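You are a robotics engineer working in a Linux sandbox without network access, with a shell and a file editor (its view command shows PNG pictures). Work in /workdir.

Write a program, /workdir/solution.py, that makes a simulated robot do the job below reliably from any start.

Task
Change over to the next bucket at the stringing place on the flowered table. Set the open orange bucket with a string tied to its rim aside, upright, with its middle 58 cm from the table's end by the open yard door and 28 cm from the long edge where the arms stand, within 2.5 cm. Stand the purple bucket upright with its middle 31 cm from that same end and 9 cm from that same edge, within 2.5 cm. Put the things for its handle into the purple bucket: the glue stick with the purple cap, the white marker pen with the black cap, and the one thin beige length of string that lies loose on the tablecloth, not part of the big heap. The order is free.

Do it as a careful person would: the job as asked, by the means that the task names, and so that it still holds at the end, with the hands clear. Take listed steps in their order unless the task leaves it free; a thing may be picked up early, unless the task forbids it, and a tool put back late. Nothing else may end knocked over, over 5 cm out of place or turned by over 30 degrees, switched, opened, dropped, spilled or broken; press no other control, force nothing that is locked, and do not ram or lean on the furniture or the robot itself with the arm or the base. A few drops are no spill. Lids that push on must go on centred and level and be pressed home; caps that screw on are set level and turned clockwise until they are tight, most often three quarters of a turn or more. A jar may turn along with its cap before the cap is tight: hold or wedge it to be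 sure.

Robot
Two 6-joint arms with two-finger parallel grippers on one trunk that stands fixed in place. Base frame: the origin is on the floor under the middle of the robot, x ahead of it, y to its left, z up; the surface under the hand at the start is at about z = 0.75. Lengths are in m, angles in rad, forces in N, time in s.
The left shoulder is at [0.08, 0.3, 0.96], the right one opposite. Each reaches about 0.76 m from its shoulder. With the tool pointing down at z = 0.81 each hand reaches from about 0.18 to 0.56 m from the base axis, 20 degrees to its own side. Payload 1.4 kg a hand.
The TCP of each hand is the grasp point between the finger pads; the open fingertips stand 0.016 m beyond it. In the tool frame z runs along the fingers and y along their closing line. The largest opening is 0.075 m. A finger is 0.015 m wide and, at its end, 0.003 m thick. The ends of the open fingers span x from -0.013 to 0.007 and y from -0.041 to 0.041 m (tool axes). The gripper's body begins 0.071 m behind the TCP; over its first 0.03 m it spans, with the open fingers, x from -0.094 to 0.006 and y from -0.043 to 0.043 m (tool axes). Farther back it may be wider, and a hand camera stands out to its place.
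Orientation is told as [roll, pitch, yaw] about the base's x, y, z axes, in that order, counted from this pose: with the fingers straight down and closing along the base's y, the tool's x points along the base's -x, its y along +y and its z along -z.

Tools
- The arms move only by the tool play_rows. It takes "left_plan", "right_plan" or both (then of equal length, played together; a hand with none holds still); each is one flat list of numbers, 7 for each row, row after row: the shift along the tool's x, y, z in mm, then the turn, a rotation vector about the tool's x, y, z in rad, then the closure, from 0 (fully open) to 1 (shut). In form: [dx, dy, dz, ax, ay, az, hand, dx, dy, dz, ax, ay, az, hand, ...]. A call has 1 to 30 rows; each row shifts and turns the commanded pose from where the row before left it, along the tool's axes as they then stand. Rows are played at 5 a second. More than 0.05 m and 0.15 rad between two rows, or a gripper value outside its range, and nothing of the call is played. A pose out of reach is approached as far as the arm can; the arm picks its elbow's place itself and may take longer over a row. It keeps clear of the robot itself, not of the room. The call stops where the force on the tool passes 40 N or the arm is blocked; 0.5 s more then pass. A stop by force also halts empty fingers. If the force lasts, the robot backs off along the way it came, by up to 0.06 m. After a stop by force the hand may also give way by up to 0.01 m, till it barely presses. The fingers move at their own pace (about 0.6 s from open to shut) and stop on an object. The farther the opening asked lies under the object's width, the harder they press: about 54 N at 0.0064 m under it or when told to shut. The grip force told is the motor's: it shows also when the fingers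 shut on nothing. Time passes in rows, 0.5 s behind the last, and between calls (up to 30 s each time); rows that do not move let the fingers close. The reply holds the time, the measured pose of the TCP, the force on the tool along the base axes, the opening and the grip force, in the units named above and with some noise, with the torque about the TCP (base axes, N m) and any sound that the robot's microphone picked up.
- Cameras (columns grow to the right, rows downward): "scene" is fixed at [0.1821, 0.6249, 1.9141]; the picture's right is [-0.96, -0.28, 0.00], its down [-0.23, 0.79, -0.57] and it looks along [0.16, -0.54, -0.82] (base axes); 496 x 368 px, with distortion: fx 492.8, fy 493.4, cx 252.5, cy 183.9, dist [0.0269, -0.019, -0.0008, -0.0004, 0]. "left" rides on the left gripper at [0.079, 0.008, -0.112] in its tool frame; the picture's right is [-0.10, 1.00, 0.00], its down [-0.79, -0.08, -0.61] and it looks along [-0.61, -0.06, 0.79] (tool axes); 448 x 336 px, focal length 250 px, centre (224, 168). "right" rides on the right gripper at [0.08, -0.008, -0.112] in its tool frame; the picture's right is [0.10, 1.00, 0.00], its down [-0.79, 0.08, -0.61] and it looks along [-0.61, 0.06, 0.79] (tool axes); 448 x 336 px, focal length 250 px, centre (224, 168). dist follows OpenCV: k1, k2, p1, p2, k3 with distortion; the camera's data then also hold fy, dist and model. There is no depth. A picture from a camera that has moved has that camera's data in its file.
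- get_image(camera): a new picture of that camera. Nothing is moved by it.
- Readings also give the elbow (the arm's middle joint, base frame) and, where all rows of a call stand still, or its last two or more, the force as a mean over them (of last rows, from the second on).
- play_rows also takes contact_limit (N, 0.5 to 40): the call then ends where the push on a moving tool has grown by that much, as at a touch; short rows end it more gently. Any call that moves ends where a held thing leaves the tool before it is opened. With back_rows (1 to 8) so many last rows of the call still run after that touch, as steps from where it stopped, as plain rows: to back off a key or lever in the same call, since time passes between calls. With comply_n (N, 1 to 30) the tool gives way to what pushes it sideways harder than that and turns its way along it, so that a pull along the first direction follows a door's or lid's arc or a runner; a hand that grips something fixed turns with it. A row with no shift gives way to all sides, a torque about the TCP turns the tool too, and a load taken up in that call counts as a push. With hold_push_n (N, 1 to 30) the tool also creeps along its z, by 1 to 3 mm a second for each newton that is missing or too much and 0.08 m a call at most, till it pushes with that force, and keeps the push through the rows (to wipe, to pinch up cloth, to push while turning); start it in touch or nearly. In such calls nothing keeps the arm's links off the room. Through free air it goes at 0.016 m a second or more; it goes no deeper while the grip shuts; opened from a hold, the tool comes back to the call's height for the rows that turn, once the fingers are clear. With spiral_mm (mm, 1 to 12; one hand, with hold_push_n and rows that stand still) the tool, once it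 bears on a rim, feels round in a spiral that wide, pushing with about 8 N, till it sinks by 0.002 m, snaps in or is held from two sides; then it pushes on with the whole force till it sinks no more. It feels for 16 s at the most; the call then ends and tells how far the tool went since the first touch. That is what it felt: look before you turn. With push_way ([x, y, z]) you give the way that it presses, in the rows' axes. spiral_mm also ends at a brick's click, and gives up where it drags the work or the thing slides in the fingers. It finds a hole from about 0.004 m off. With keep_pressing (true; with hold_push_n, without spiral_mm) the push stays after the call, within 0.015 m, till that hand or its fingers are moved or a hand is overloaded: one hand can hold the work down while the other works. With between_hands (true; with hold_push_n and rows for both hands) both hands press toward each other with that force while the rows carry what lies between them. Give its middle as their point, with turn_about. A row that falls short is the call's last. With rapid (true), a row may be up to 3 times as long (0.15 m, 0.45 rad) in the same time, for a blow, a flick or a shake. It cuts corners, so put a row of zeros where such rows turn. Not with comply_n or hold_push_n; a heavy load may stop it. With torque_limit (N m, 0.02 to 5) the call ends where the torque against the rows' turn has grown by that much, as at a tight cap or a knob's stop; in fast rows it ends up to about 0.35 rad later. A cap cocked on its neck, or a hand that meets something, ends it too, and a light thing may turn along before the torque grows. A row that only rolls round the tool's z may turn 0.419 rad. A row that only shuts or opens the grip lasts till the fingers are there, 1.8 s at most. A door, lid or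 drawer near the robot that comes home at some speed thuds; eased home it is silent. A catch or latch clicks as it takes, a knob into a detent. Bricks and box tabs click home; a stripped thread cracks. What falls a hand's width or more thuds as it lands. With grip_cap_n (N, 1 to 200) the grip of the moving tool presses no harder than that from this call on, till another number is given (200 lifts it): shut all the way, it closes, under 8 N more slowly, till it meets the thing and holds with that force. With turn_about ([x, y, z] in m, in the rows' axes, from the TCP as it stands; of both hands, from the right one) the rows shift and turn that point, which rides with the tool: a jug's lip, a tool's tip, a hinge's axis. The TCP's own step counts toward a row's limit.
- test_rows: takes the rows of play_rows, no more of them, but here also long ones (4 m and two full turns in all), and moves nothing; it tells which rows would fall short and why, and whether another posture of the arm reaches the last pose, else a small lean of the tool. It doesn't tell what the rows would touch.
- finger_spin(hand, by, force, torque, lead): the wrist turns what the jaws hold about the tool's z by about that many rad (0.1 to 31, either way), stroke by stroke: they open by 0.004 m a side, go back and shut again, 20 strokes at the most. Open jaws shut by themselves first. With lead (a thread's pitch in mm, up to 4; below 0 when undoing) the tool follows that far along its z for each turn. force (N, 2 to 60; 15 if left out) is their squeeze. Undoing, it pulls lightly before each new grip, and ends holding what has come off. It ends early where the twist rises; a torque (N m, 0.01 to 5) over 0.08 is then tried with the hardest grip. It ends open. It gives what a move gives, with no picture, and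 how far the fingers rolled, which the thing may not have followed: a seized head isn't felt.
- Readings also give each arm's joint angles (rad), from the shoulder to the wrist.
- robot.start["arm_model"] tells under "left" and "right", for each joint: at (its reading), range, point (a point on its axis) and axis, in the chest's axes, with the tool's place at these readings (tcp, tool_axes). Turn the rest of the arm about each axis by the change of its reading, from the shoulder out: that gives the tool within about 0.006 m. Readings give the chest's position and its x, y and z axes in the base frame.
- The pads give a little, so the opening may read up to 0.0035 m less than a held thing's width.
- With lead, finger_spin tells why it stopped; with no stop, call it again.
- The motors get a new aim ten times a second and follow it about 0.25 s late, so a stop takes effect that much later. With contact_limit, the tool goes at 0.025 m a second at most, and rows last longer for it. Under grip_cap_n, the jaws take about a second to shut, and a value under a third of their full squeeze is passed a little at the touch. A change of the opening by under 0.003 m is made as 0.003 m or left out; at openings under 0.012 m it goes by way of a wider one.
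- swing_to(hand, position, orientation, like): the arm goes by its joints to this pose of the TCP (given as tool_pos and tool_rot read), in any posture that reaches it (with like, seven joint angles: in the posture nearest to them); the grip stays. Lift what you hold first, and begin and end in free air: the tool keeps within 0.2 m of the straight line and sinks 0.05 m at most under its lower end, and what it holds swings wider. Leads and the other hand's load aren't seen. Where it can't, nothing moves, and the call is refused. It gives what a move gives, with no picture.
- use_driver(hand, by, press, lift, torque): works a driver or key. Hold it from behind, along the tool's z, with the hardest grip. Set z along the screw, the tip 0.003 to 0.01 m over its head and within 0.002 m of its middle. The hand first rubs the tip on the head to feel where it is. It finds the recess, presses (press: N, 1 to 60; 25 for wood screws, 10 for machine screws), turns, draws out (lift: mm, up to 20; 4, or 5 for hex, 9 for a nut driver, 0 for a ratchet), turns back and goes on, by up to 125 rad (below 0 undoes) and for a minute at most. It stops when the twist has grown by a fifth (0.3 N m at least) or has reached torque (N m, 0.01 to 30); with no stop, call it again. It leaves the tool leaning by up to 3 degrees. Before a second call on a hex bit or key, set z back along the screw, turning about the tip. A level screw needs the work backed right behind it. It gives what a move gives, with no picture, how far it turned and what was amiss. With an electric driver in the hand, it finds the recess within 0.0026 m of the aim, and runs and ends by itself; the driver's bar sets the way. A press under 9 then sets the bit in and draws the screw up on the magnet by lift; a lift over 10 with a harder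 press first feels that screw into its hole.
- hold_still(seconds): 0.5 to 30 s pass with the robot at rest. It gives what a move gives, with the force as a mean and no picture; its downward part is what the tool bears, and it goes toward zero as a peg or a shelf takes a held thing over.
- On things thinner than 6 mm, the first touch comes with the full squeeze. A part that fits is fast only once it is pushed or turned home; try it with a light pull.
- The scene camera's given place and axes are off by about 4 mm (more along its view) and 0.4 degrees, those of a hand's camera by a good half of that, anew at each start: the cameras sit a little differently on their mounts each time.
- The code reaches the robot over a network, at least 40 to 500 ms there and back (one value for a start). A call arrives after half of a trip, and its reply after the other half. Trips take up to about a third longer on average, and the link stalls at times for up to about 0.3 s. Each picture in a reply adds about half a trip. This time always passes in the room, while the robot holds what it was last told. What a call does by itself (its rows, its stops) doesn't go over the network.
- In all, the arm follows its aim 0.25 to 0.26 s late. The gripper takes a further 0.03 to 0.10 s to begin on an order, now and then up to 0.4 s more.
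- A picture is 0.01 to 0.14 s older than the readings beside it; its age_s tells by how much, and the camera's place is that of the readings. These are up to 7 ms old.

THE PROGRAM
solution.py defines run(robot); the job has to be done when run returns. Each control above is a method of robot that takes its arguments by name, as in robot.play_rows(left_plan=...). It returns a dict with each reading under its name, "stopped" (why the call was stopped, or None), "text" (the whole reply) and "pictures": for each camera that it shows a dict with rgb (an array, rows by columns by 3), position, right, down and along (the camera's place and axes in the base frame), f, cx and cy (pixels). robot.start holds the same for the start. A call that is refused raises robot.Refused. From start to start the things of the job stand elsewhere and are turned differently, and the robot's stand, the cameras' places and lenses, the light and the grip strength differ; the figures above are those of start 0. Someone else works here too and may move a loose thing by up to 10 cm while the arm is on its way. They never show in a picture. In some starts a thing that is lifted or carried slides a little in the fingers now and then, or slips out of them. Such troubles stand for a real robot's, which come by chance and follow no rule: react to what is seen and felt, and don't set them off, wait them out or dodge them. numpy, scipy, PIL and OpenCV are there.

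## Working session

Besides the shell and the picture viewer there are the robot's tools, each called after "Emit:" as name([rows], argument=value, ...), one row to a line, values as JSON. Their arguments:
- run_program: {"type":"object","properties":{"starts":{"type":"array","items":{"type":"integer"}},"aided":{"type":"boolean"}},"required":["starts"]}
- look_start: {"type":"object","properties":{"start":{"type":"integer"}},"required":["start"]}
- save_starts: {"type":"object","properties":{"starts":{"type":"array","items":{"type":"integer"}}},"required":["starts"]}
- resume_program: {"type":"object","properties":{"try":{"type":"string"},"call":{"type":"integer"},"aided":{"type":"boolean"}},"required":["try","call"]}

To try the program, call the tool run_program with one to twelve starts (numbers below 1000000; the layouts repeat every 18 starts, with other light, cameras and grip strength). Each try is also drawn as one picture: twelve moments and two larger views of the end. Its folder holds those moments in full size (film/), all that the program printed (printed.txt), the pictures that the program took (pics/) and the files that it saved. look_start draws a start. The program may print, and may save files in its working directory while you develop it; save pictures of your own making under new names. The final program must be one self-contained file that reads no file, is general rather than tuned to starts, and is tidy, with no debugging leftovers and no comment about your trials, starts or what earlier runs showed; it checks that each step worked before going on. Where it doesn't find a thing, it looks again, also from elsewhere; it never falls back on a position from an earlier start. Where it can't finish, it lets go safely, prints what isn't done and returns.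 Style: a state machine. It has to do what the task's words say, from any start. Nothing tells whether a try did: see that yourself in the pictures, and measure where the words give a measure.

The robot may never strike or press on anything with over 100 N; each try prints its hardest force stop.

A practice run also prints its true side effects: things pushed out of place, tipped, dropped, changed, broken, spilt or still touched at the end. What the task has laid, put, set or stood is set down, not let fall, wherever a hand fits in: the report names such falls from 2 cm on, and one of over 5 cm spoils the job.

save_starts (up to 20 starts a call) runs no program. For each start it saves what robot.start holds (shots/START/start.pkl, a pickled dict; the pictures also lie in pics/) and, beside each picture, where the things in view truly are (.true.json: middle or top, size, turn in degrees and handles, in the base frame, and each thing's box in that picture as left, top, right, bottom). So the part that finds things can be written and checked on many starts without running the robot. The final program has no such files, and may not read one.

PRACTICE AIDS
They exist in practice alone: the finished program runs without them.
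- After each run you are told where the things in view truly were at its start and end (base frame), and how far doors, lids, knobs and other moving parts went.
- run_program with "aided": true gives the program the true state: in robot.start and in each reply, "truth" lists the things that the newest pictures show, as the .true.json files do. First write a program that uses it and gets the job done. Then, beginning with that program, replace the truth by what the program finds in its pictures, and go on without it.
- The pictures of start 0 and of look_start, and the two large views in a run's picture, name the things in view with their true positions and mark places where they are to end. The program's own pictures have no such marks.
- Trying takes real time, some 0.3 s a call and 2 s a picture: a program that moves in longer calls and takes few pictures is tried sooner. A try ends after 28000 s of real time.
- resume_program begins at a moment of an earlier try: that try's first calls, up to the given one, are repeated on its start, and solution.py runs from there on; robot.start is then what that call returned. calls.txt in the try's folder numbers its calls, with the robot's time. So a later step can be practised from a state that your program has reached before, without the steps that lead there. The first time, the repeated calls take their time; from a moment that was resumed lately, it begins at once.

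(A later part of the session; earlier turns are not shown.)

```bash
cd /workdir; cat dev/p2_pictures.py
```

```text
# ---------------------------------------------------------------------------------- pictures

class Grid:
    """A level raster; rows run along x and columns along y."""

    def __init__(self, low, high, pitch):
        self.low, self.pitch = np.array(low[:2], float), pitch
        self.shape = tuple(np.ceil((np.array(high[:2]) - self.low) / pitch).astype(int))

    @classmethod
    def around(cls, point, reach, pitch):
        return cls(point[:2] - reach, point[:2] + reach, pitch)

    def points(self, cells, z=TABLE_Z):
        return at_height(self.low + np.asarray(cells) * self.pitch, z)

    def all_points(self, z=TABLE_Z):
        return self.points(np.moveaxis(np.indices(self.shape), 0, -1), z)

    def cell(self, point):
        cell = np.round((point[:2] - self.low) / self.pitch).astype(int)
        return tuple(np.clip(cell, 0, np.array(self.shape) - 1))


WORK_AREA = Grid((0.1, -0.75), (1.0, 0.65), 0.002)


def smooth(image, sigma):
    return cv2.GaussianBlur(np.asarray(image, np.float32), (0, 0), sigma)


def peak_of(scores):
    """Place of the highest score, to a fraction of a cell; None if it lies on the border."""
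    i, j = np.unravel_index(scores.argmax(), scores.shape)
    if not (0 < i < scores.shape[0] - 1 and 0 < j < scores.shape[1] - 1):
        return None
    lines = np.array([scores[i - 1:i + 2, j], scores[i, j - 1:j + 2]])
    curvature = np.minimum(lines[:, 0] - 2 * lines[:, 1] + lines[:, 2], -1e-9)
    return (i, j) + 0.5 * (lines[:, 0] - lines[:, 2]) / curvature


class Picture:
    """An undistorted picture with its camera's pose, and its colours freed from their cast.

    red is about 0.6 on the cloth's ground and near 0 on white, grey and black things. blue is 0 on
    the cloth, positive on purple, negative on beige and orange. light is 0 on the cloth's ground.
    """

    def __init__(self, data, cast, is_overview=False):
        self.is_overview = is_overview
        rgb = np.ascontiguousarray(data['rgb'], np.uint8)
        self.lens = np.array([[data['f'], 0.0, data['cx']],
                              [0.0, data.get('fy', data['f']), data['cy']], [0.0, 0.0, 1.0]])
        self.camera = make_pose(data['position'],
                                np.column_stack([data['right'], data['down'], data['along']]))
        self.valid = np.ones(rgb.shape[:2], bool)
        if data.get('dist') is not None:
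            maps = cv2.initUndistortRectifyMap(self.lens, np.array(data['dist'], float), None,
                                               self.lens, rgb.shape[1::-1], cv2.CV_32FC1)
            rgb = cv2.remap(rgb, *maps, cv2.INTER_CUBIC, borderMode=cv2.BORDER_REPLICATE)
            self.valid = cv2.remap(np.float32(self.valid), *maps, cv2.INTER_LINEAR) > 0.99
        logs = np.log(smooth(rgb, 0.6) + 4)
        red = logs[..., 0] - logs[..., 1]
        blue = logs[..., 2] - logs[..., 1] - 0.18 * red
        self.ground = (red > 0.32) & (red < 1.0) & (np.abs(blue) < 0.22) & (logs[..., 0] > 3.5)
        self.cast = cast
        if self.ground.mean() > 0.03:
            self.cast = (np.percentile(red[self.ground], 65) - 0.6, np.median(blue[self.ground]),
                         np.median(logs[..., 0][self.ground]))
        self.red, self.blue, self.light = (
            np.float32(value - part) for value, part in zip((red, blue, logs[..., 0]), self.cast))

    @property
    def eye(self):
        return place_of(self.camera)

    def project(self, points):
        seen = (points - self.eye) @ axes_of(self.camera) @ self.lens.T
        return seen[..., :2] / np.maximum(seen[..., 2:], 1e-3)

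    def rays(self, pixels=None):
        if pixels is None:
            pixels = np.moveaxis(np.indices(self.valid.shape)[::-1], 0, -1)
        return at_height(pixels, 1.0) @ (axes_of(self.camera) @ np.linalg.inv(self.lens)).T

    def hit(self, rays, z):
        """Where the rays meet a level plane."""
        return self.eye + rays * ((z - self.eye[2]) / np.minimum(rays[..., 2:], -1e-3))

    def sample(self, image, points):
        """The image's values where these points show; 0 outside the picture."""
        pixels = np.moveaxis(self.project(points)[..., ::-1], -1, 0)
        return ndimage.map_coordinates(np.float32(image), pixels, order=1)

    def top_view(self, image, grid, z=TABLE_Z):
        plane = np.column_stack([(0, grid.pitch, 0), (grid.pitch, 0, 0),
                                 at_height(grid.low, z) - self.eye])
        return cv2.warpPerspective(np.float32(image), self.lens @ axes_of(self.camera).T @ plane,
                                   (int(grid.shape[1]), int(grid.shape[0])),
                                   flags=cv2.INTER_LINEAR | cv2.WARP_INVERSE_MAP)

    def steep(self, slope):
        """Pixels that show something other than the hand and look down at least this steeply."""
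        return self.valid & (unit(self.rays())[..., 2] < -np.sin(slope))

    def covered_by(self, cones):
        """Pixels that show one of these cones."""
        rays = self.rays()[::2, ::2]
        covered = np.zeros(rays.shape[:2], np.uint8)
        for cone in cones:
            for z in TABLE_Z + np.linspace(0.0, cone.height + 0.004, 16):
                covered |= apart(self.hit(rays, z), cone.centre) < cone.radius_at(z) + 0.006
        return cv2.resize(covered, self.valid.shape[::-1]) > 0

    def outline(self, points):
        """Mask of the points' convex outline, and its area with what lies outside the picture."""
        hull = cv2.convexHull(np.int32(np.clip(self.project(points), -2000, 2000) * 16))
        mask = cv2.fillConvexPoly(np.zeros(self.valid.shape, np.uint8), hull, 1, shift=4)
        return mask, cv2.contourArea(hull) / 256

    def clothness(self):
        excess = np.exp(self.light) - np.exp(self.light - self.red)
        return ramp(excess, 0.05, 0.4) * ramp(np.abs(self.blue), 0.3, 0.18)

    def whiteness(self):
        green = self.light - self.red
        return ramp(green - cv2.blur(green, (61, 61)), 0.1, 0.45) * ramp(self.red, 0.26, 0.14)

    def blackness(self):
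        shortfall = cv2.morphologyEx(self.light, cv2.MORPH_BLACKHAT, np.ones((41, 41)))
        return ramp(shortfall, 0.4, 0.85) * ramp(self.red, 0.45, 0.3) * ramp(self.blue, -0.3, -0.2)

    def purpleness(self):
        return ramp(self.blue, 0.15, 0.3) * ramp(self.red, 0.05, 0.2)

    def orangeness(self):
        return ramp(self.blue, -0.3, -0.5) * ramp(self.red, 0.5, 0.75)

    def beigeness(self):
        return ramp(self.blue, -0.17, -0.3) * ramp(self.red, 0.6, 0.48)

    def threads(self):
        """Pixels on thin beige lines over the cloth or over white."""
        blue = smooth(self.blue, 1.2)
        xx, xy, yy = (cv2.Sobel(blue, cv2.CV_32F, *order) / 4 for order in ((2, 0), (1, 1), (0, 2)))
        ridge = (xx + yy) / 2 + np.hypot((xx - yy) / 2, xy) - np.hypot(*np.gradient(blue)) / 2
        noise = np.median(np.abs(xx[self.valid]))
        labels = ndimage.label(ridge > max(0.009, 3 * noise), np.ones((3, 3)))[0]
        strong = np.unique(labels[ridge > max(0.018, 6 * noise)])
        coloured = np.abs(cv2.medianBlur(np.uint8(np.clip(128 + 200 * self.blue, 0, 255)), 13) - 128.0)
        plain = cv2.erode(np.uint8((coloured < 34) & self.valid), np.ones((9, 9))) > 0
        return np.isin(labels, strong[strong > 0]) & plain

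    def circles(self, radius, z):
        """Centres of the level, white-edged circles of this size and height, the best first."""
        grid = WORK_AREA
        seen = cv2.erode(np.float32(self.top_view(self.steep(0.3), grid, z) > 0.99), np.ones((5, 5)))
        slopes = np.gradient(smooth(self.top_view(self.light - self.red, grid, z), 0.7))
        strength = seen / np.sqrt(slopes[0]**2 + slopes[1]**2 + 0.05**2)
        white = self.top_view(ramp(self.red, 0.3, 0.18) * ramp(np.abs(self.blue), 0.3, 0.18), grid, z)
        size = int(radius / grid.pitch) + 4
        offsets = np.mgrid[-size:size + 1, -size:size + 1] * grid.pitch
        beyond = np.hypot(*offsets) - radius

        def mean(image, weights, total):
            return cv2.filter2D(np.float32(image), -1, weights / total.sum(),
                                borderType=cv2.BORDER_CONSTANT)

        ring, disc = np.exp(-0.5 * (beyond / 0.0015)**2), np.float32(beyond < -0.004)
        edge = -sum(mean(slope * strength, ring * offset / radius, ring)
                    for slope, offset in zip(slopes, offsets))
        scores = edge / np.maximum(mean(seen, ring, ring), 0.55)
        scores *= mean(white * seen, disc, disc) > 0.75 * mean(seen, disc, disc)
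        centres = []
        while scores.max() > 0.4 and (peak := peak_of(scores)) is not None:
            centres.append(grid.points(peak))
            cv2.circle(scores, tuple(int(v) for v in peak[::-1]), int(1.5 * size), 0.0, -1)
        return centres


class ClothMap:
    """The tablecloth's pattern from above, as the scene camera has seen it."""

    PATCH = 12

    def __init__(self):
        self.pattern = np.zeros(WORK_AREA.shape, np.float32)
        self.known = np.zeros(WORK_AREA.shape, bool)

    def add(self, picture, hidden):
        fresh = ~self.known
        self.pattern[fresh] = picture.top_view(picture.red, WORK_AREA)[fresh]
        self.known |= picture.top_view(picture.steep(0.4) & ~hidden, WORK_AREA) > 0.99

    def matches(self, picture, usable, search, stride):
        """Pairs of places: where patches of the picture seem to lie, and where they do lie."""
        half, wide = self.PATCH, self.PATCH + search
        view = picture.top_view(smooth(picture.red, 1.0), WORK_AREA)
        size = (2 * half + 1,) * 2
        usable = (self.known & (cv2.blur(picture.top_view(usable, WORK_AREA), size) > 0.99)
                  & (cv2.blur(picture.top_view(picture.ground, WORK_AREA), size) > 0.3))
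        seeming, true = [], []
        for i, j in np.argwhere(usable[wide:-wide:stride, wide:-wide:stride]) * stride + wide:
            patch = view[i - half:i + half + 1, j - half:j + half + 1]
            scores = cv2.matchTemplate(self.pattern[i - wide:i + wide + 1, j - wide:j + wide + 1],
                                       patch, cv2.TM_CCOEFF_NORMED)
            peak = peak_of(scores)
            if peak is not None and scores.max() > 0.75 and patch.std() > 0.03:
                seeming.append((i, j))
                true.append(peak + (i - search, j - search))
        return [WORK_AREA.points(np.reshape(cells, (-1, 2))) for cells in (seeming, true)]

    def locate(self, picture, tool, doubt, mount):
        """The nudge from a guess at the tool's pose to its true pose, and the doubt left; or None.

        A doubt is the covariance of a nudge.
        """
        def misses(nudge):
            camera = nudged(tool, nudge) @ mount
            rays = sights @ axes_of(camera).T
            spots = place_of(camera) + rays * (TABLE_Z - place_of(camera)[2]) / rays[:, 2:]
            return (spots - true)[:, :2]

        def residuals(nudge, scale):
            miss = misses(nudge)
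            weight = 1 / np.hypot(1.0, norm(miss) / scale) / (0.0003 * np.sqrt(len(miss) + 30))
            return np.r_[(miss * weight[:, None]).ravel(), firmness @ nudge]

        nudge, firmness = np.zeros(6), np.linalg.inv(np.linalg.cholesky(doubt))
        picture.camera = tool @ mount
        usable = picture.steep(0.45)
        for search, stride, scales in ((24, 10, (0.03, 0.008, 0.003)), (6, 8, (0.003, 0.0015))):
            picture.camera = nudged(tool, nudge) @ mount
            seeming, true = self.matches(picture, usable, search, stride)
            if len(true) < 10:
                return None
            sights = (seeming - picture.eye) @ axes_of(picture.camera)
            for scale in scales:
                fit = least_squares(residuals, nudge, args=(scale,), x_scale='jac')
                nudge = fit.x
        agreeing = true[norm(misses(nudge)) < 0.0025, :2]
        if len(agreeing) < max(12, 0.5 * len(true)) or norm(agreeing.std(0)) < 0.03:
            return None
        return nudge, np.linalg.inv(fit.jac.T @ fit.jac)


class Mount:
    """Where a hand camera sits on its tool, refined by how its pictures show the open fingers."""

    # Outline of a finger: x, y beyond half the gap, z, and the way out of the finger in y and z.
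    FINGER = np.array([(0.001, 0.0004, 0.016, -1, 0), (-0.006, 0.0, 0.014, -1, 0),
                       (-0.014, 0.0006, 0.008, -1, 0), (-0.025, 0.0011, -0.003, -1, 0),
                       (-0.04, 0.0015, -0.022, -1, 0), (0.005, 0.0043, 0.013, 1, 0),
                       (0.005, 0.0055, 0.006, 1, 0), (0.005, 0.0069, -0.002, 1, 0),
                       (0.005, 0.0095, -0.012, 1, 0), (0.005, 0.0144, -0.024, 1, 0),
                       (0.005, 0.0188, -0.034, 1, 0), (0.005, 0.002, 0.016, 0, 1.5),
                       (0.005, 0.003, 0.016, 0, 1.5)])
    FINGER_ROOT = np.array([(0.005, 0.035, -0.053), (0.005, 0.0, -0.053), (-0.06, 0.0, -0.05),
                            (-0.06, 0.035, -0.053)])
    RAIL = np.column_stack(combinations((-0.09, 0.003), (-0.05, 0.05), (-0.085, -0.052)))

    def __init__(self, given):
        self.given = given
        across = np.linspace(-0.006, 0.006, 13)
        self.trials = np.column_stack(combinations(across, across, np.linspace(-0.016, 0.016, 27)))
        self.scores = -norm(self.trials / (0.006, 0.006, 0.012))**2

    @property
    def pose(self):
        return shifted(self.given, axes_of(self.given) @ self.trials[self.scores.argmax()])

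    @staticmethod
    def on_finger(points, gap, side):
        return (points + (0.0, gap / 2, 0.0)) * (1, side, 1)

    def learn(self, picture, gap):
        picture.camera = self.given
        step = 0.0008 * np.column_stack([np.zeros(len(self.FINGER)), self.FINGER[:, 3:]])
        shifts = (self.trials @ axes_of(self.given).T)[:, None]
        for side in (-1, 1):
            outside, inside = (
                picture.sample(picture.light, self.on_finger(edge, gap, side) - shifts)
                for edge in (self.FINGER[:, :3] + step, self.FINGER[:, :3] - step))
            self.scores += np.clip(outside - inside, -0.2, 1.0).sum(-1)

    def mask_hand(self, picture, gap):
        picture.camera = self.pose
        hand = picture.outline(self.RAIL)[0]
        for side in (-1, 1):
            for part in (self.FINGER[:, :3], np.r_[self.FINGER[(4, 10), :3], self.FINGER_ROOT]):
                hand |= picture.outline(self.on_finger(part, gap, side))[0]
        picture.valid &= cv2.dilate(hand, np.ones((9, 9))) == 0
```

```bash
cd /workdir; cat dev/p3_things.py
```

```text
# ------------------------------------------------------------------------------------ things

def grid_graph(costs):
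    """Links neighbouring cells of finite cost; returns the graph and its cells."""
    cells = np.argwhere(np.isfinite(costs))
    numbers = np.full(np.add(costs.shape, 4), -1)
    numbers[tuple((cells + 2).T)] = np.arange(len(cells))
    own = costs[tuple(cells.T)]
    starts, ends, weights = [], [], []
    for step in ((0, 1), (1, 0), (1, 1), (1, -1), (1, 2), (1, -2), (2, 1), (2, -1)):
        other = numbers[tuple((cells + 2 + step).T)]
        linked = np.flatnonzero(other >= 0)
        starts.append(linked)
        ends.append(other[linked])
        weights.append(np.hypot(*step) * (own[linked] + own[other[linked]]) / 2)
    links = (np.concatenate(weights), (np.concatenate(starts), np.concatenate(ends)))
    return sparse.csr_matrix(links, shape=(len(cells),) * 2), cells


def traced(previous, last):
    """The nodes of a shortest path, from its source to the given one."""
    path = [last]
    while previous[path[-1]] >= 0:
        path.append(previous[path[-1]])
    return path[::-1]


def resampled(points, spacing):
    lengths = np.r_[0.0, np.cumsum(norm(np.diff(points, axis=0)))]
    stations = np.linspace(0.0, lengths[-1], int(lengths[-1] / spacing + 1.5) + 1)
    return np.column_stack([np.interp(stations, lengths, column) for column in points.T])


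def fall_cost(falls):
    return 100 * falls + 2 * ramp(falls, 0.012, 0.022) + 10 * ramp(falls, 0.035, 0.05)


class Table:
    """The table's corner between the arms' long edge and the end by the yard door, on their left."""

    def __init__(self):
        self.edges = np.zeros((2,) + WORK_AREA.shape, np.float32)
        self.corner = None
        self.yaw = 0.0

    def add(self, picture, hidden):
        """Collects edges. Only a camera over the table tells: others also see the cloth hang."""
        seen = np.float32(picture.top_view(picture.steep(0.4) & ~hidden, WORK_AREA) > 0.99)
        cloth = picture.top_view(picture.clothness(), WORK_AREA)
        for axis, inward in enumerate((1, -1)):
            def mean(image, first, last):
                weights = np.zeros(51)
                weights[25 + inward * np.arange(first, last + 1)] = 1 / (last - first + 1)
                return ndimage.correlate1d(image, weights, axis, mode='constant')

            step = np.maximum(mean(cloth, 1, 3) - mean(cloth, -3, -1), 0.0)
            over = inward * (picture.eye - WORK_AREA.all_points())[..., axis] > 0.015
            self.edges[axis] += (step * ramp(mean(cloth, -25, -3), 0.2, 0.04)
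                                 * (mean(seen, -20, 4) > 0.99) * over)
        self.fit()

    def fit(self):
        marks = [(WORK_AREA.points(np.argwhere(edge > 0.1)), edge[edge > 0.1]) for edge in self.edges]

        def line(axis, yaw):
            """Offset of the best line at this yaw, and the length of edge that supports it."""
            points, weights = marks[axis]
            offsets = points @ heading(yaw + axis * np.pi / 2)
            votes, bins = np.histogram(offsets, 1200, (-1.2, 1.2), weights=weights)
            votes = ndimage.gaussian_filter1d(votes, 1.0)
            near = np.abs(offsets - bins[votes.argmax()] - 0.001) < 0.007
            offset = (offsets * weights)[near].sum() / max(weights[near].sum(), 1e-9)
            return offset, votes.max() * WORK_AREA.pitch

        yaw = max(degrees(-8, 8, 0.2), key=lambda yaw: line(0, yaw)[1] + line(1, yaw)[1])
        (long_edge, long_support), (end, end_support) = line(0, yaw), line(1, yaw)
        if long_support > 0.08 and end_support > 0.05:
            self.yaw = yaw
            self.corner = long_edge * heading(yaw) + end * heading(yaw + np.pi / 2) + TABLE_Z * UP

    def point(self, place):
        return self.corner + place[0] * heading(self.yaw) - place[1] * heading(self.yaw + np.pi / 2)

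    def places(self, points):
        offsets = points - self.corner
        return np.stack([offsets @ heading(self.yaw), -offsets @ heading(self.yaw + np.pi / 2)], -1)

    def inset(self, points):
        """How far the points lie inside the two edges."""
        return self.places(points).min(-1)


class Heap(Lump):
    """The big heap of string: what looks broadly beige from every side."""

    def __init__(self):
        super().__init__(NO_SPHERES)
        self.views = np.zeros(WORK_AREA.shape)
        self.beige = np.zeros(WORK_AREA.shape)

    def distance(self, points):
        """It is soft, so its fringe may be brushed."""
        return super().distance(points) + 0.012

    def add(self, picture, hidden):
        seen = picture.top_view(picture.steep(0.4) & ~hidden, WORK_AREA) > 0.99
        self.views += seen
        self.beige += seen & (picture.top_view(picture.beigeness(), WORK_AREA) > 0.5)

    def fit(self, table):
        area = (self.beige > 0.7 * self.views) & (table.inset(WORK_AREA.all_points()) > 0.0)
        area = cv2.morphologyEx(np.uint8(area), cv2.MORPH_CLOSE, np.ones((5, 5)))
        depth = np.minimum(ndimage.distance_transform_edt(area) * WORK_AREA.pitch, 0.055)
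        balls = []
        while depth.max() > 0.007 and len(balls) < 50:
            cell = np.unravel_index(depth.argmax(), depth.shape)
            balls.append((*WORK_AREA.points(cell), depth[cell]))
            reach = max(depth[cell], 0.015) / WORK_AREA.pitch
            cv2.circle(depth, (int(cell[1]), int(cell[0])), int(reach), 0.0, -1)
        self.balls = np.reshape(balls, (-1, 4))


class Bucket(Cone):
    """An open bucket; it is held by its wall, just under the rim."""

    gap, least_gap = 0.044, 0.0008
    LEAN = np.radians(11)
    LIFT = 0.04

    def __init__(self, name, colour, place):
        super().__init__(None, BUCKET_FOOT, BUCKET_RIM, BUCKET_HEIGHT, hollow=True)
        self.name, self.colour, self.place = name, colour, place

    def grips(self, centres, inward, side, pitch):
        """Poses that hold the wall where inward is the angle from it towards the centre."""
        z = RIM_Z - 0.013
        axes = (attitude(inward - side * np.pi / 2, 0.0, side * self.LEAN)
                @ turn(np.multiply.outer(-pitch, (0.0, 1.0, 0.0))))
        pads = at_height(centres - (self.radius_at(z) - 0.002) * heading(inward), z)
        return make_pose(pads + PAD_OFFSET * axes[..., 0], axes)


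class Stick(Lump):
    """A round stick with a coloured cap and a white body; axis points towards the cap."""

    def __init__(self, name, length, radius, cap_length, body_length, colour, stands):
        super().__init__(None)
        self.gap, self.least_gap = 2 * radius + (0.026 if stands else 0.019), 1.2 * radius
        self.name, self.length, self.radius = name, length, radius
        self.colour, self.stands = colour, stands
        self.least_contrasts = np.array((0.5, 0.12) if stands else (0.38, 0.45))
        neck = length / 2 - cap_length
        self.parts = ((neck, length / 2), (neck - body_length, neck))
        self.centre = self.axis = None
        self.release_costs = {}
        self.failed_grips = []

    @property
    def upright(self):
        return self.axis[2] > 0.9

    def spheres(self):
        reach = self.length / 2 - 0.6 * self.radius
        return spheres_at(self.centre + np.outer(np.linspace(-reach, reach, 7), self.axis),
                          self.radius)

    def match(self, picture, maps, usable, centre, axis):
        """For the cap and the body: how much their colour stands out there, and how much shows."""
        side = unit(np.cross(axis, (0.6, 0.0, 0.8)))
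        angles = degrees(0, 330, 30)[:, None]
        ring = np.cos(angles) * side + np.sin(angles) * np.cross(axis, side)

        def outline(part, extra):
            ends = np.outer((part[0] - extra, part[1] + extra), axis)[:, None]
            return picture.outline((centre + ends + (self.radius + extra) * ring).reshape(-1, 3))

        shapes = [outline(part, 0.0) for part in self.parts]
        front = int((picture.eye - centre) @ axis < 0)
        contrasts, shares = [], []
        for index, (part, colour, (mask, area)) in enumerate(zip(self.parts, maps, shapes)):
            shown = mask & usable
            shares.append(cv2.countNonZero(shown) / max(area, 1.0))
            inside = shown if index == front else shown & ~shapes[front][0]
            around = outline(part, 0.005)[0] & usable & ~inside
            contrasts.append(cv2.mean(colour, inside)[0] - cv2.mean(colour, around)[0])
        return np.array(contrasts), np.minimum(shares, 1.0)

    def refine(self, score, centre, axis):
        """Shifts and turns a guess as long as that raises its score."""
        best = score(centre, axis)
        for step in (0.006, 0.003, 0.0015, 0.0007):
            for _ in range(6):
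                trials = [(centre + step * way, axis) for way in heading(degrees(0, 300, 60))]
                if axis[2] < 0.9:
                    trials += [(centre, turn(way * step * 12 * UP) @ axis) for way in (-1, 1)]
                scores = [score(*trial) for trial in trials]
                if max(scores) <= best:
                    break
                best, (centre, axis) = max(scores), trials[np.argmax(scores)]
        return centre, axis

    def guesses(self, picture, caps, table):
        """For each spot of the cap's colour on the table, the ways the stick may stand or lie."""
        cap = np.mean(self.parts[0])
        postures = [(self.radius, heading(degrees(0, 350, 10)))]
        if self.stands:
            postures.append((self.length / 2 + cap, [UP]))
        for height, axes in postures:
            spots = smooth(picture.top_view(caps, WORK_AREA, TABLE_Z + height), 3.0)
            spots *= table.inset(WORK_AREA.all_points()) > -0.01
            for _ in range(4):
                cell = np.unravel_index(spots.argmax(), spots.shape)
                if spots[cell] < 0.3:
                    break
                yield [(WORK_AREA.points(cell, TABLE_Z + height) - cap * axis, axis) for axis in axes]
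                cv2.circle(spots, (int(cell[1]), int(cell[0])), 18, 0.0, -1)

    def find(self, picture, room, partly=False):
        """Looks for the stick on the table; with partly, only where it was, and a part will do."""
        usable = np.uint8(picture.steep(0.35) & ~picture.covered_by(room.cones()))
        maps = np.float32(self.colour(picture)), np.float32(picture.whiteness())

        def score(centre, axis):
            contrasts, shares = self.match(picture, maps, usable, centre, axis)
            return (contrasts * ramp(shares, 0.0, 0.3)).sum()

        if partly:
            starts = [(self.centre, self.axis)]
        else:
            starts = [max(group, key=lambda guess: score(*guess))
                      for group in self.guesses(picture, maps[0] * usable, room.table)]
            starts = sorted(starts, key=lambda guess: -score(*guess))[:3]
        fits = [self.refine(score, *start) for start in starts]
        for centre, axis in sorted(fits, key=lambda fit: -score(*fit)):
            contrasts, shares = self.match(picture, maps, usable, centre, axis)
            shown = shares > (0.3 if partly else 0.55)
            if ((shown.any() if partly else shown.all()) and room.table.inset(centre) > 0.0
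                    and (contrasts > self.least_contrasts)[shown].all()):
                self.centre, self.axis = centre, axis
                return True
        return False

    def pixels(self, picture, opening):
        """The pixels of the cap within a bucket's opening, if they make a fair piece of it."""
        area = cv2.morphologyEx(np.uint8((self.colour(picture) > 0.6) & opening), cv2.MORPH_OPEN,
                                np.ones((5, 5)))
        return np.argwhere(area) if area.sum() > 100 else ()

    def grips(self):
        """Poses that hold the stick, each with how awkward it is."""
        if self.upright:
            yaw, pitch = combinations(degrees(0, 345, 15), degrees(-15, 45, 15))
            positions = self.centre + (self.length / 2 - 0.014) * UP - 0.003 * heading(yaw)
            return make_pose(positions, attitude(yaw, pitch)), np.abs(pitch - 0.2)
        yaw, offset, pitch = combinations(bearing(self.axis) + np.array([0.0, np.pi]),
                                          np.linspace(-1, 1, 7) * (self.length / 2 - 0.017),
                                          degrees(-25, 35, 10))
        positions = at_height(self.centre + offset[:, None] * heading(yaw), TABLE_Z + TIP_LENGTH)
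        return make_pose(positions, attitude(yaw, pitch)), 0.3 * np.abs(pitch)

    def load(self, grip):
        """The held stick in the tool frame."""
        return carried(np.linalg.inv(grip), self.spheres())

    def releases(self, load, centre, yaws):
        """Poses that put the held stick into a bucket, each with a cost for how far it would sink.

        It is stood up near the wall, which leaves room for the next thing, or leant on the wall.
        """
        yaw, pitch, ahead, drop = combinations(yaws, degrees(-15, 45, 5),
                                               np.linspace(-0.042, 0.042, 15),
                                               (0.0, 0.006, 0.012, 0.02, 0.03, 0.045))
        axes = attitude(yaw, pitch)
        half = axes @ (load[-1, :3] - load[0, :3]) / 2
        half *= np.where(half[:, 2:] < 0, -1, 1)
        offset, height = ahead[:, None] * heading(yaw), half[:, 2] + self.radius
        positions = at_height(centre + offset, FLOOR_Z + height + drop) - axes @ load[:, :3].mean(0)
        to_wall = BUCKET_FOOT + 0.003 - ((offset - half) * unit(at_height(half, 0.0))).sum(-1)
        leaning = self.radius + np.sqrt(np.maximum(norm(half)**2 - to_wall**2 / 4, 0.0))
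        standing = self.stands & (unit(half)[:, 2] > np.cos(0.06))
        sinking = np.where(standing, 0.0, np.maximum(height - np.maximum(leaning, 0.02), 0.0))
        costs = np.where(drop > 0, 4 + fall_cost(drop + sinking), 0.6 * fall_cost(sinking))
        costs += standing * 2 * ramp(np.abs(ahead), 0.042, 0.0)
        return make_pose(positions, axes), costs


class String(Lump):
    """The loose string, as points a centimetre apart."""

    name = 'loose string'
    gap, least_gap = 0.032, -np.inf
    upright = False
    SPACING = 0.01

    def __init__(self):
        super().__init__(None)
        self.points = self.centre = None
        self.failed_grips = []

    def spheres(self):
        return spheres_at(self.points, 0.002)

    def lines(self, picture, room):
        """The beige lines on the table that belong neither to the heap nor to the orange bucket."""
        points = WORK_AREA.all_points()
        usable = picture.steep(0.5) & ~picture.covered_by(room.cones())
        threads = picture.top_view(cv2.dilate(np.uint8(picture.threads() & usable), np.ones((2, 2))),
                                   WORK_AREA, TABLE_Z + 0.001) > 0.3
        found = points[threads]
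        threads[threads] = ((room.table.inset(found) > 0.003) & (room.heap.distance(found) > 0.04)
                            & (apart(found, room.orange.centre) > BUCKET_RIM + 0.015))
        labels = ndimage.label(cv2.dilate(np.uint8(threads), np.ones((4, 4))), np.ones((3, 3)))[0]
        return [self.middle_line(labels == label, threads)
                for label in np.flatnonzero(np.bincount(labels.ravel()) > 80)[1:]]

    def lies_along(self, points, picture, room):
        return any((cdist(points, line).min(1) < 0.008).sum() >= 4
                   for line in self.lines(picture, room))

    def stayed_behind(self, picture, room, hand):
        """Whether it lies as before where it is too far from the hand to be hanging."""
        return self.lies_along(self.points[apart(self.points, hand) > 0.045], picture, room)

    def find(self, picture, room, partly=False):
        """Looks for the string on the table; with partly, only where it was, and a part will do."""
        if partly:
            return self.lies_along(self.points, picture, room)
        line = max(self.lines(picture, room), key=len, default=())
        if len(line) < 7:
            return False
        self.points, self.centre = line, line[len(line) // 2]
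        return True

    def middle_line(self, area, threads):
        """The longest way through the area, keeping to the threads."""
        graph, cells = grid_graph(np.where(area, 2.0 - smooth(threads, 1.0), np.inf))
        first = dijkstra(graph, False, 0).argmax()
        lengths, previous = dijkstra(graph, False, first, return_predecessors=True)
        path = cells[traced(previous, lengths.argmax())]
        path = ndimage.uniform_filter1d(path.astype(float), 5, axis=0, mode='nearest')
        return resampled(WORK_AREA.points(path), self.SPACING)

    def pixels(self, picture, opening):
        """The pixels of thread within a bucket's opening, if they make a fair length of it."""
        area = picture.threads() & opening
        return np.argwhere(area) if area.sum() > 60 else ()

    def grips(self):
        """Poses that pinch the string: best at its middle, across it and with the fingertips flat."""
        count = len(self.points)
        index, twist, flip, pitch = combinations(np.arange(2, count - 2), degrees(-40, 40, 20),
                                                 (0.0, np.pi), degrees(-20, 20, 10))
        yaw = bearing(self.points[index + 2] - self.points[index - 2]) + twist + flip
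        poses = make_pose(at_height(self.points[index], TABLE_Z + TIP_LENGTH), attitude(yaw, pitch))
        return poses, (0.25 * np.abs(index - (count - 1) / 2) + 2 * twist**2 + np.abs(pitch + 0.1)
                       + 3 * (pitch > 0.05))

    def load(self, grip):
        """The space that the string takes as it hangs from the fingers, in the tool frame."""
        index = apart(self.points, place_of(grip)).argmin()
        leg = STRING_LENGTH - self.SPACING * min(index, len(self.points) - 1 - index)
        depths = TIP_LENGTH + np.linspace(0.02, leg - 0.02, 5)
        return spheres_at(np.outer(depths, (0.0, 0.0, 1.0)), 0.02)

    def releases(self, load, centre, yaws):
        """Poses that lay the string into a bucket, each with a cost for how far it would fall."""
        yaw, pitch, ahead, height = combinations(yaws, degrees(-10, 30, 10),
                                                 np.linspace(-0.05, 0.02, 8),
                                                 np.linspace(0.04, 0.13, 10))
        positions = at_height(centre + ahead[:, None] * heading(yaw), FLOOR_Z + height)
        return make_pose(positions, attitude(yaw, pitch)), fall_cost((height - 0.04) / 2)


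class Room:
    """What is known of the table and the things on it.

    stowed holds, for each item in the purple bucket, its spheres from the bucket's centre.
    """

    def __init__(self):
        self.cloth, self.table, self.heap = ClothMap(), Table(), Heap()
        self.orange = Bucket('orange bucket', Picture.orangeness, ORANGE_PLACE)
        self.purple = Bucket('purple bucket', Picture.purpleness, PURPLE_PLACE)
        self.string = String()
        self.glue = Stick('glue stick', 0.097, 0.0122, 0.042, 0.055, Picture.purpleness, True)
        self.marker = Stick('marker pen', 0.135, 0.009, 0.049, 0.079, Picture.blackness, False)
        self.buckets = (self.orange, self.purple)
        self.items = (self.string, self.marker, self.glue)
        self.stacks = []
        self.stowed = {}

    def cones(self):
        return [bucket for bucket in self.buckets if bucket.centre is not None] + self.stacks

    def obstacles(self, *but):
        sticks = [item for item in self.loose_items() if item is not self.string]
        return [thing for thing in self.cones() + sticks + [self.heap] if thing not in but]

    def loose_items(self):
        """The items that are known to be on the table."""
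        return [item for item in self.items if item.centre is not None and item not in self.stowed]

    def miss(self, bucket):
        return apart(bucket.centre, self.table.point(bucket.place))

    def contents(self, centre, *items):
        """What is in the purple bucket of these items, if it stands at this centre."""
        return [Lump(self.stowed[item] + (*centre, 0.0)) for item in items if item in self.stowed]

    def find_in_bucket(self, item, picture, released=NO_SPHERES):
        """Notes the item as stowed if it shows in the purple bucket; released tells its place."""
        centre = self.purple.centre
        ring = centre + (BUCKET_RIM - 0.008) * heading(degrees(0, 350, 10))
        opening = (picture.outline(at_height(ring, RIM_Z))[0] > 0) & picture.valid
        pixels = item.pixels(picture, opening)
        if len(pixels):
            seen = picture.hit(picture.rays(pixels[::len(pixels) // 30, ::-1]), FLOOR_Z)
            sunk = spheres_at(at_height(released, FLOOR_Z + 0.02), released[:, 3])
            spheres = np.r_[released, sunk] if len(released) else spheres_at(seen, 0.002)
            self.stowed[item] = spheres - (*centre, 0.0)
        return len(pixels) > 0

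    def name_bucket(self, picture, centre):
        """Which bucket has its rim here, by its colour or else by its place, and how doubtfully."""
        sight = unit(at_height(centre, RIM_Z) - picture.eye)
        if self.table.corner is not None and self.table.inset(centre) < 0.02 or any(
                apart(picture.hit(sight, TABLE_Z + stack.height), stack.centre) < 0.04
                for stack in self.stacks):
            return None, np.inf
        shares = [bucket.moved_to(centre).wall_share(picture, bucket.colour(picture))
                  for bucket in self.buckets]
        distances = [0.12 if bucket.centre is None else apart(bucket.centre, centre)
                     for bucket in self.buckets]
        nearest = self.buckets[np.argmin(distances)]
        if min(distances) < 0.03:
            return nearest, 0
        if max(shares) > 0.1 + 2 * min(shares):
            bucket, distance = self.buckets[np.argmax(shares)], distances[np.argmax(shares)]
            if bucket.centre is None:
                plausible = bucket is self.purple and max(shares) > 0.3
            else:
                plausible = distance < 0.13
            if plausible or sight[2] < -0.75 or picture.is_overview:
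                return bucket, 1
        elif min(distances) < 0.115 or sight[2] < -0.9:
            return nearest, 2
        return None, np.inf

    def find_buckets(self, picture):
        """Notes the buckets that the picture shows, and tells which."""
        named = [(*self.name_bucket(picture, centre), centre)
                 for centre in picture.circles(BUCKET_RIM, RIM_Z)]
        seen = []
        for bucket, _, centre in sorted(named, key=lambda entry: entry[1]):
            if bucket is not None and bucket not in seen:
                bucket.centre = centre
                seen.append(bucket)
        return seen

    def find_stacks(self, picture):
        for centre in picture.circles(BUCKET_FOOT, TABLE_Z + STACK_HEIGHT):
            stack = Cone(centre, BUCKET_RIM + 0.005, BUCKET_FOOT, STACK_HEIGHT)
            if (stack.wall_share(picture, picture.orangeness()) > 0.15
                    and all(apart(centre, cone.centre) > 0.12 for cone in self.cones())):
                self.stacks.append(stack)

    def study(self, picture):
        """Takes in all that stands on the table, its cloth and its edges."""
        self.find_buckets(picture)
        self.find_stacks(picture)
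        hidden = picture.covered_by(self.cones())
        for layer in (self.cloth, self.table, self.heap):
            layer.add(picture, hidden)
```

```bash
cd /workdir; cat dev/p4_arm.py
```

```text
# ------------------------------------------------------------------------------------- robot

class Link:
    """The calls to the robot, and its newest readings."""

    def __init__(self, robot):
        self.robot = robot
        self.readings = robot.start
        self.casts = {}

    def play(self, **arguments):
        """Plays rows; tells why they were stopped, or None."""
        try:
            self.readings = self.robot.play_rows(**arguments)
        except self.robot.Refused as refusal:
            raise Setback(f'a move was refused: {refusal}') from refusal
        return self.readings['stopped']

    def picture(self, camera, reply=None):
        reply = reply or self.robot.get_image(camera=camera)
        picture = Picture(reply['pictures'][camera], self.casts.get(camera, (0.0, 0.0, 4.9)),
                          camera == 'scene')
        self.casts[camera] = picture.cast
        return picture


class Calibration:
    """How an arm's true pose differs from the read one: six joint offsets and a shift."""

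    FIRST_DOUBT = np.array([0.007, 0.012, 0.025, 0.045, 0.045, 0.045, 0.02, 0.02, 0.02])
    DRIFT = np.repeat((0.002, 0.0007), (6, 3))
    UNEXPLAINED = np.repeat((0.001, 0.004), 3)

    def __init__(self, base):
        self.base = base
        self.offsets = np.zeros(9)
        self.doubt = np.diag(self.FIRST_DOUBT**2)
        self.done = False

    def true(self, read, change=0.0):
        offsets = self.offsets + change
        joints = inverse_kinematics(self.base, read) + offsets[:6]
        return forward_kinematics(self.base + offsets[6:], joints)[0]

    def joints(self, true):
        return inverse_kinematics(self.base + self.offsets[6:], true) - self.offsets[:6]

    def read(self, true):
        return forward_kinematics(self.base, self.joints(true))[0]

    def update(self, read, locate):
        """The true pose; a Kalman step learns from it if locate(guess, doubt) finds it."""
        guess = self.true(read)
        slopes = np.column_stack([difference(guess, self.true(read, change)) / 1e-4
                                  for change in 1e-4 * np.eye(9)])
        self.doubt += np.diag(self.DRIFT**2)
        before = slopes @ self.doubt @ slopes.T + np.diag(self.UNEXPLAINED**2)
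        found = locate(guess, before)
        if found is None:
            return guess
        nudge, after = found
        gain = self.doubt @ slopes.T @ np.linalg.inv(before)
        self.offsets += gain @ nudge
        self.doubt -= gain @ (before - after) @ gain.T
        self.done = True
        return nudged(guess, nudge)


class Arm:
    """One arm. Its methods take and give true poses; aim is the commanded pose, as it is read."""

    def __init__(self, link, side):
        self.link, self.side = link, side
        start = link.robot.start
        column, shoulder = start['arm_model'][side]['point'][:2]
        self.base = np.add(start['chest position'], (column[0], column[1], shoulder[2]))
        self.aim = self.read_pose
        self.closure = self.friction = 0.0
        self.load = NO_SPHERES
        self.calibration = Calibration(self.base)
        picture = link.picture(side, start)
        self.mount = Mount(np.linalg.inv(self.aim) @ picture.camera)
        self.mount.learn(picture, self.gap)
        course = np.sign(column[1]) * np.radians(50)
        self.rest = make_pose(at_height(self.base + 0.27 * heading(course), TABLE_Z + 0.25),
                              attitude(course, 0.25))

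    @property
    def read_pose(self):
        readings = self.link.readings
        axes = Rotation.from_euler('xyz', readings[f'{self.side}_tool_rot']).as_matrix()
        return make_pose(readings[f'{self.side}_tool_pos'], axes @ FINGERS_DOWN)

    @property
    def pose(self):
        return self.calibration.true(self.read_pose)

    @property
    def gap(self):
        return self.link.readings[f'{self.side}_finger_gap']

    @property
    def push(self):
        return self.link.readings[f'{self.side}_force'][2]

    def look(self, cloth):
        """A picture of the hand's camera, with the pose that the cloth's pattern tells."""
        picture = self.link.picture(self.side)
        read = picture.camera @ np.linalg.inv(self.mount.given)
        if self.gap > 0.95 * FULL_GAP:
            self.mount.learn(picture, self.gap)
        self.mount.mask_hand(picture, self.gap)
        mount = self.mount.pose
        picture.camera = self.calibration.update(
            read, lambda guess, doubt: cloth.locate(picture, guess, doubt, mount)) @ mount
        return picture

    def slack(self, poses):
        """For each pose, how far the tightest joint is from its limit; negative if out of reach."""
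        joints = self.calibration.joints(poses)
        return np.minimum(joints - JOINT_LOW, JOINT_HIGH - joints).min(-1)

    def spheres(self, poses, gap, load=NO_SPHERES):
        """The space that the forearm, the hand and its load take at each pose."""
        links = forward_kinematics(self.base, inverse_kinematics(self.base, poses))[1]
        return np.concatenate([carried(poses, np.r_[hand_spheres(gap), load]), links], -2)

    def effort(self, poses, gap, obstacles, load=NO_SPHERES, ample=0.03):
        """What each pose costs for want of clearance or reach; infinite where it can't be taken."""
        slack = self.slack(poses)
        reached = slack > 0.0
        room = clearance(self.spheres(poses[reached], gap, load), obstacles)
        costs = np.where(reached, ramp(slack, 0.25, 0.0)**2, np.inf)
        costs[reached] += np.where(room > 0.1 * ample, 4 * ramp(room, ample, 0.0)**2, np.inf)
        return costs

    def detour(self, poses):
        """A small cost for how far the poses are from the present one."""
        here = self.pose
        return norm(place_of(poses) - place_of(here)) + 0.1 * norm(
            axes_of(poses)[..., 0] - axes_of(here)[:, 0])

    def raised(self, pose, z):
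        """The pose at least this high, with the fingers tipped outward as far as that needs."""
        position = at_height(place_of(pose), max(z, place_of(pose)[2]))
        across = heading(bearing(position - self.base) + np.pi / 2)
        poses = make_pose(position, turn(-np.outer(degrees(0, 60, 4), across)) @ axes_of(pose))
        return poses[(self.slack(poses) > 0.0).argmax()]

    def play(self, aims):
        """Commands these poses in turn; tells why the arm stopped early, or None."""
        aims = steps_along([self.aim, *aims], 0.045, 0.14)
        for first in range(0, len(aims), 30):
            poses = np.array([self.aim, *aims[first:first + 30]])
            steps = np.linalg.inv(poses[:-1]) @ poses[1:]
            rows = np.column_stack([1000 * place_of(steps), turn_vector(axes_of(steps)),
                                    np.full(len(steps), self.closure)])
            stopped = self.link.play(**{f'{self.side}_plan': rows.ravel().tolist()})
            self.aim = poses[-1]
            if stopped:
                self.aim = self.read_pose
                return stopped
        return None

    def follow(self, poses, pace=0.02):
        """Goes through these poses in straight lines."""
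        stopped = self.play(steps_along([self.aim, *self.calibration.read(np.array(poses))], pace))
        if stopped:
            raise Setback(f'the {self.side} arm was stopped: {stopped}')

    def shift(self, by, pace=0.015):
        """Shifts the commanded pose; tells why the arm stopped early, or None."""
        return self.play(steps_along([self.aim, shifted(self.aim, by)], pace))

    def settle(self, pose, tolerance=0.002):
        """Makes up for what the soft joints fall short of the pose."""
        for _ in range(3):
            miss = difference(self.pose, pose)
            if norm(miss[:3]) < tolerance and norm(miss[3:]) < 0.02:
                return
            if norm(miss[:3]) > 0.035 or self.play([nudged(self.aim, miss)]):
                raise Setback(f'the {self.side} arm does not get to its pose')

    def feel_down(self, z, beyond):
        """Lowers the tool till it bears on something, at about this height; tells how far above.

        Friction blurs the force readings, so a touch is also told by the tool not following.
        """
        height, stalls, pushes = place_of(self.pose)[2] - z, 0, []
        while height > -beyond and stalls < (1 if height < 0.005 else 2):
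            step = np.clip(height - 0.008, 0.004, 0.012)
            stopped = self.shift(-step * UP, 0.007)
            before, height = height, place_of(self.pose)[2] - z
            stalls = stalls + 1 if before - height < 0.35 * step else 0
            pushes.append(self.push)
            self.friction = np.median(pushes[:3])
            if stopped or self.push > self.friction + 5.0:
                break
        return height

    def press(self, force):
        """After feel_down: presses on till the tool bears with about this force."""
        for _ in range(6):
            if self.push > self.friction + force or self.shift(-0.0015 * UP):
                return

    def set_gap(self, gap):
        closure = float(np.clip(1.0 - gap / FULL_GAP, 0.0, 1.0))
        if closure != self.closure:
            self.closure = closure
            self.play([self.aim] * 3)

    def joint_line(self, poses, pace):
        """Steps of a way on which the joints turn evenly, with a pause at each of the poses."""
        corners = inverse_kinematics(self.base, np.array(poses))
        steps = [corners[:1]]
        for start, end in zip(corners, corners[1:]):
            way = forward_kinematics(self.base, np.linspace(start, end, 11))[0]
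            length = max(norm(np.diff(place_of(way), axis=0)).max(),
                         0.02 * norm(np.diff(axes_of(way), axis=0)).max() / 0.075)
            if length > 1e-4:
                steps.append(np.linspace(start, end, int(10 * length / pace) + 2))
        return forward_kinematics(self.base, np.concatenate(steps))[0]

    def travel(self, pose, obstacles, pace=0.035):
        """Goes to the pose by the lowest way that keeps clear of the obstacles."""
        def shortfall(corners):
            spheres = self.spheres(self.joint_line(corners, 0.012), self.gap, self.load)
            room = np.minimum(clearances(spheres, obstacles),
                              spheres[..., 2] - spheres[..., 3] - TABLE_Z)
            gain = 0.002 * np.arange(len(room))[:, None]
            needed = np.minimum(0.025, np.minimum(room[0] + gain, room[-1] + gain[::-1]))
            return (np.maximum(needed - room - 0.003, 0.0).max(-1)**2).sum() + 1e-7 * len(room)

        start = self.pose
        ways = [[start, pose]] + [[start, self.raised(start, z), self.raised(pose, z), pose]
                                  for z in TABLE_Z + np.arange(0.12, 0.38, 0.035)]
        way = min(ways, key=shortfall)
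        self.follow(self.joint_line(way, pace)[1:], 0.045)


# ---------------------------------------------------------------------------------- planning

Plan = namedtuple('Plan', 'cost arm poses')
NO_PLAN = Plan(np.inf, None, None)


def cheapest(arms, poses, cost_for):
    """The arm and the entry of poses with the least cost."""
    best = NO_PLAN
    for arm in arms:
        costs = cost_for(arm)
        if costs.size and costs.min() < best.cost:
            best = Plan(costs.min(), arm, poses[costs.argmin()])
    return best


def column_above(poses, heights):
    """For each pose, itself raised by each of the heights."""
    return shifted(poses[..., None, :, :], np.outer(heights, UP))


def plan_view(arms, room, target, earlier, height):
    """A pose at least this high that shows the target ahead of the fingertips, from a new side."""
    yaw, pitch, distance = combinations(degrees(0, 345, 15), degrees(-15, 45, 10),
                                        (0.27, 0.3, 0.33, 0.36, 0.39, 0.45))
    axes = attitude(yaw, pitch)
    sight = axes @ (-np.sin(0.33), 0.0, np.cos(0.33))
    eyes = target - distance[:, None] * sight
    poses = make_pose(eyes - axes @ place_of(arms[0].mount.given), axes)
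    beam = spheres_at(np.linspace(target + 0.1 * (eyes - target), eyes, 10, axis=1), 0.0)
    costs = (6 * ramp(clearance(beam, room.cones()), 0.05, 0.0)**2 + 4 * np.abs(distance - 0.29)
             + 3 * (1 + sight[:, 2]))
    costs[place_of(poses)[:, 2] < height] = np.inf
    for eye in earlier:
        costs += 3 * ramp(norm(eyes - eye), 0.15, 0.0)
    return cheapest(arms, poses, lambda arm: costs + arm.detour(poses) + arm.effort(
        poses, FULL_GAP, room.obstacles(), arm.load, ample=0.06))


def slimmed(load):
    """A held thing may come nearer to the bucket's wall than the hand."""
    return load - (0.0, 0.0, 0.0, 0.004)


def release_costs(arms, room, stick, grip):
    """How well each arm could put the stick, held so, into the purple bucket at its place."""
    bucket, load = room.purple.moved_to(np.array([1.0, 0.0, TABLE_Z])), stick.load(grip)
    poses, costs = stick.releases(load, bucket.centre, [0.0])
    spare = clearance(carried(poses, np.r_[hand_spheres(0.03), slimmed(load)]), [bucket])
    inside = apart(carried(poses, load), bucket.centre).max(-1) < BUCKET_RIM
    costs += 4 * ramp(spare, 0.015, 0.0)**2 + 20 * ((spare < 0.002) | ~inside)
    order = costs.argsort()
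    best_of_each_pitch = order[np.unique(poses[order, 0, 2].round(3), return_index=True)[1]]
    place = room.table.point(PURPLE_PLACE)
    obstacles = room.stacks + room.contents(place, room.glue, room.marker)
    places = make_pose(place, turn(np.outer(degrees(0, 345, 15), UP)))
    column = column_above(places[:, None] @ shifted(poses[best_of_each_pitch], -bucket.centre),
                          (0.0, 0.07))
    efforts = [arm.effort(column, 0.03, obstacles, slimmed(load), 0.015).max(-1) for arm in arms]
    return np.minimum((costs[best_of_each_pitch] + efforts).min((1, 2)), 30.0)


def plan_grip(arms, room, item, obstacles, inertia=0.5):
    """The best grip from above; for a lying stick, with an eye to how it can then be let go."""
    poses, costs = item.grips()
    for failed in item.failed_grips:
        costs = costs + 2 * (ramp(apart(place_of(poses), place_of(failed)), 0.03, 0.005)
                             * ramp(norm(axes_of(poses) - axes_of(failed)).max(-1), 0.6, 0.0))
    costs = np.tile(costs, (len(arms), 1))
    if isinstance(item, Stick) and not item.upright:
        company = room.glue in room.stowed or room.marker in room.stowed
        if company not in item.release_costs:
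            item.release_costs[company] = [release_costs(arms, room, item, pose) for pose in poses]
        costs += np.transpose(item.release_costs[company])
    column = column_above(poses, (0.0, 0.04, 0.08) if item.upright else (0.0, 0.04, 0.08, 0.12))
    return cheapest(arms, poses, lambda arm: costs[arms.index(arm)] + inertia * arm.detour(poses)
                    + arm.effort(column, item.gap, obstacles).max(-1))


def plan_release(arm, item, room):
    """The poses from above the purple bucket down to where the held item is let go."""
    bucket, solid = room.purple, isinstance(item, Stick)
    course = bearing(bucket.centre - arm.base)
    poses, costs = item.releases(arm.load, bucket.centre, course + degrees(-105, 105, 15))
    load, gap = (slimmed(arm.load), arm.gap + 0.014) if solid else (NO_SPHERES, 0.015)
    if solid:
        held = carried(poses, load)
        costs[apart(held, bucket.centre).max(-1) > BUCKET_RIM] = np.inf
        for string in room.contents(bucket.centre, room.string) if item.upright else ():
            costs += ramp(string.distance(held[:, 0, :3]), 0.018, 0.008)
    obstacles = room.obstacles() + room.contents(bucket.centre, room.glue, room.marker)
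    for height, weight in ((0.0, 1.0), (0.035, 0.3), (0.07, 0.3)):
        open_ = np.isfinite(costs)
        costs[open_] += weight * arm.effort(shifted(poses[open_], height * UP), gap, obstacles, load,
                                            ample=0.015)
    best = (costs + 2 * arm.detour(poses)).argmin()
    release = poses[best]
    held = carried(release, arm.load)
    middle = held[:, :3].mean(0) if solid else place_of(release)
    above = shifted(release, at_height(bucket.centre - middle, 0.0))
    above = arm.raised(above, place_of(release)[2] + RIM_Z + 0.03 - lowest(held))
    return Plan(costs[best], arm, np.array([above, shifted(release, 0.07 * UP), release]))


def plan_put_back(arm, room, item, pickup):
    """The pose at which the item was picked up, shifted as far as needed to a free spot."""
    shifts = np.column_stack(combinations(*[np.linspace(-0.2, 0.2, 21)] * 2, [0.0]))
    poses = shifted(pickup, shifts)
    effort = arm.effort(column_above(poses, (0.0, 0.06)), item.gap, room.obstacles(item), arm.load)
    costs = (10 * norm(shifts) + np.minimum(effort.max(-1), 50.0)
             + 100 * ramp(room.table.inset(place_of(poses)), 0.05, 0.0))
    return poses[costs.argmin()]


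def plan_way(room, bucket, keep_free):
    """Centres along a clear way for the bucket to its place, or to the free spot nearest to it."""
    grid = Grid(room.table.corner[:2] - (0.05, 0.95), room.table.corner[:2] + (0.55, 0.05), 0.01)
    points, goal = grid.all_points(), room.table.point(bucket.place)
    spheres = np.concatenate([thing.spheres()
                              for thing in room.obstacles(bucket, *room.items) + room.loose_items()])
    body = Cone(np.zeros(3), BUCKET_FOOT, BUCKET_RIM, BUCKET_HEIGHT)

    def room_from(spheres, centres, lift=0.0):
        offsets = spheres[:, :3] - at_height(centres, lift)[..., None, :]
        return (body.distance(offsets) - spheres[:, 3]).min(-1, initial=np.inf)

    lifted, standing = room_from(spheres, points, 0.03), room_from(spheres, points)
    inset, start = room.table.inset(points), grid.cell(bucket.centre)
    costs = 1 + 8 * ramp(lifted, 0.035, 0.0)**2 + 2 * ramp(standing, 0.005, -0.02)
    costs += 8 * ramp(inset, 0.08, 0.05)
    costs[(lifted < min(0.002, lifted[start])) | (inset < min(0.05, inset[start]))] = np.inf
    graph, cells = grid_graph(costs)
    lengths, previous = dijkstra(graph, False, norm(cells - start).argmin(), return_predecessors=True)
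    spots = grid.points(cells)
    free = ((standing[tuple(cells.T)] > 0.018) & (room_from(keep_free, spots) > 0.022)
            & (room.table.inset(spots) > 0.08) & np.isfinite(lengths))
    last = apart(spots, goal).argmin()
    if not (apart(spots[last], goal) < 0.01 and np.isfinite(lengths[last])
            and room_from(spheres, goal) > 0.004 and room_from(keep_free, goal) > 0.022):
        if not free.any():
            return None
        last = np.where(free, apart(spots, goal) + 0.001 * lengths, np.inf).argmin()
        goal = spots[last]
    way = resampled(np.r_[[bucket.centre], spots[traced(previous, last)[1:-1]], [goal]], 0.015)
    way[1:-1] = (way[:-2] + way[1:-1] + way[2:]) / 3
    return way


def plan_carry(arms, room, bucket, way):
    """Poses that hold the standing bucket at each centre of the way, or as far as an arm gets."""
    offset, twist, side, pitch = combinations(degrees(-105, 105, 15), degrees(-40, 40, 40), (-1, 1),
                                              degrees(-40, 40, 20))
    costs = 0.6 * np.abs(offset) + 0.6 * np.abs(twist) + 2 * np.abs(pitch)
    obstacles = room.obstacles(bucket) + [bucket.moved_to(bucket.centre)]
    for count in (len(way), (2 * len(way)) // 3, len(way) // 3):
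        plans = [NO_PLAN]
        for arm in arms if count > 1 else ():
            inward = (bearing(way[:count] - arm.base) + offset[:, None]
                      + np.outer(twist, np.linspace(0.0, 1.0, count)))
            poses = np.stack([bucket.grips(way[i], inward[:, i], side, pitch) for i in range(count)], 1)
            ends = column_above(poses[:, (0, -1)], (0.0, 0.06))
            effort = np.max([
                arm.effort(ends[:, 0], bucket.gap, obstacles, ample=0.02).max(-1),
                arm.effort(ends[:, 1], bucket.gap, obstacles[:-1], ample=0.02).max(-1),
                arm.effort(shifted(poses[:, ::3], bucket.LIFT * UP), 0.0, obstacles[:-1]).max(-1)], 0)
            total = costs + effort + arm.detour(poses[:, 0])
            plans.append(Plan(total.min(), arm, poses[total.argmin()]))
        best = min(plans, key=lambda plan: plan.cost)
        if best.arm:
            return best
    return NO_PLAN
```

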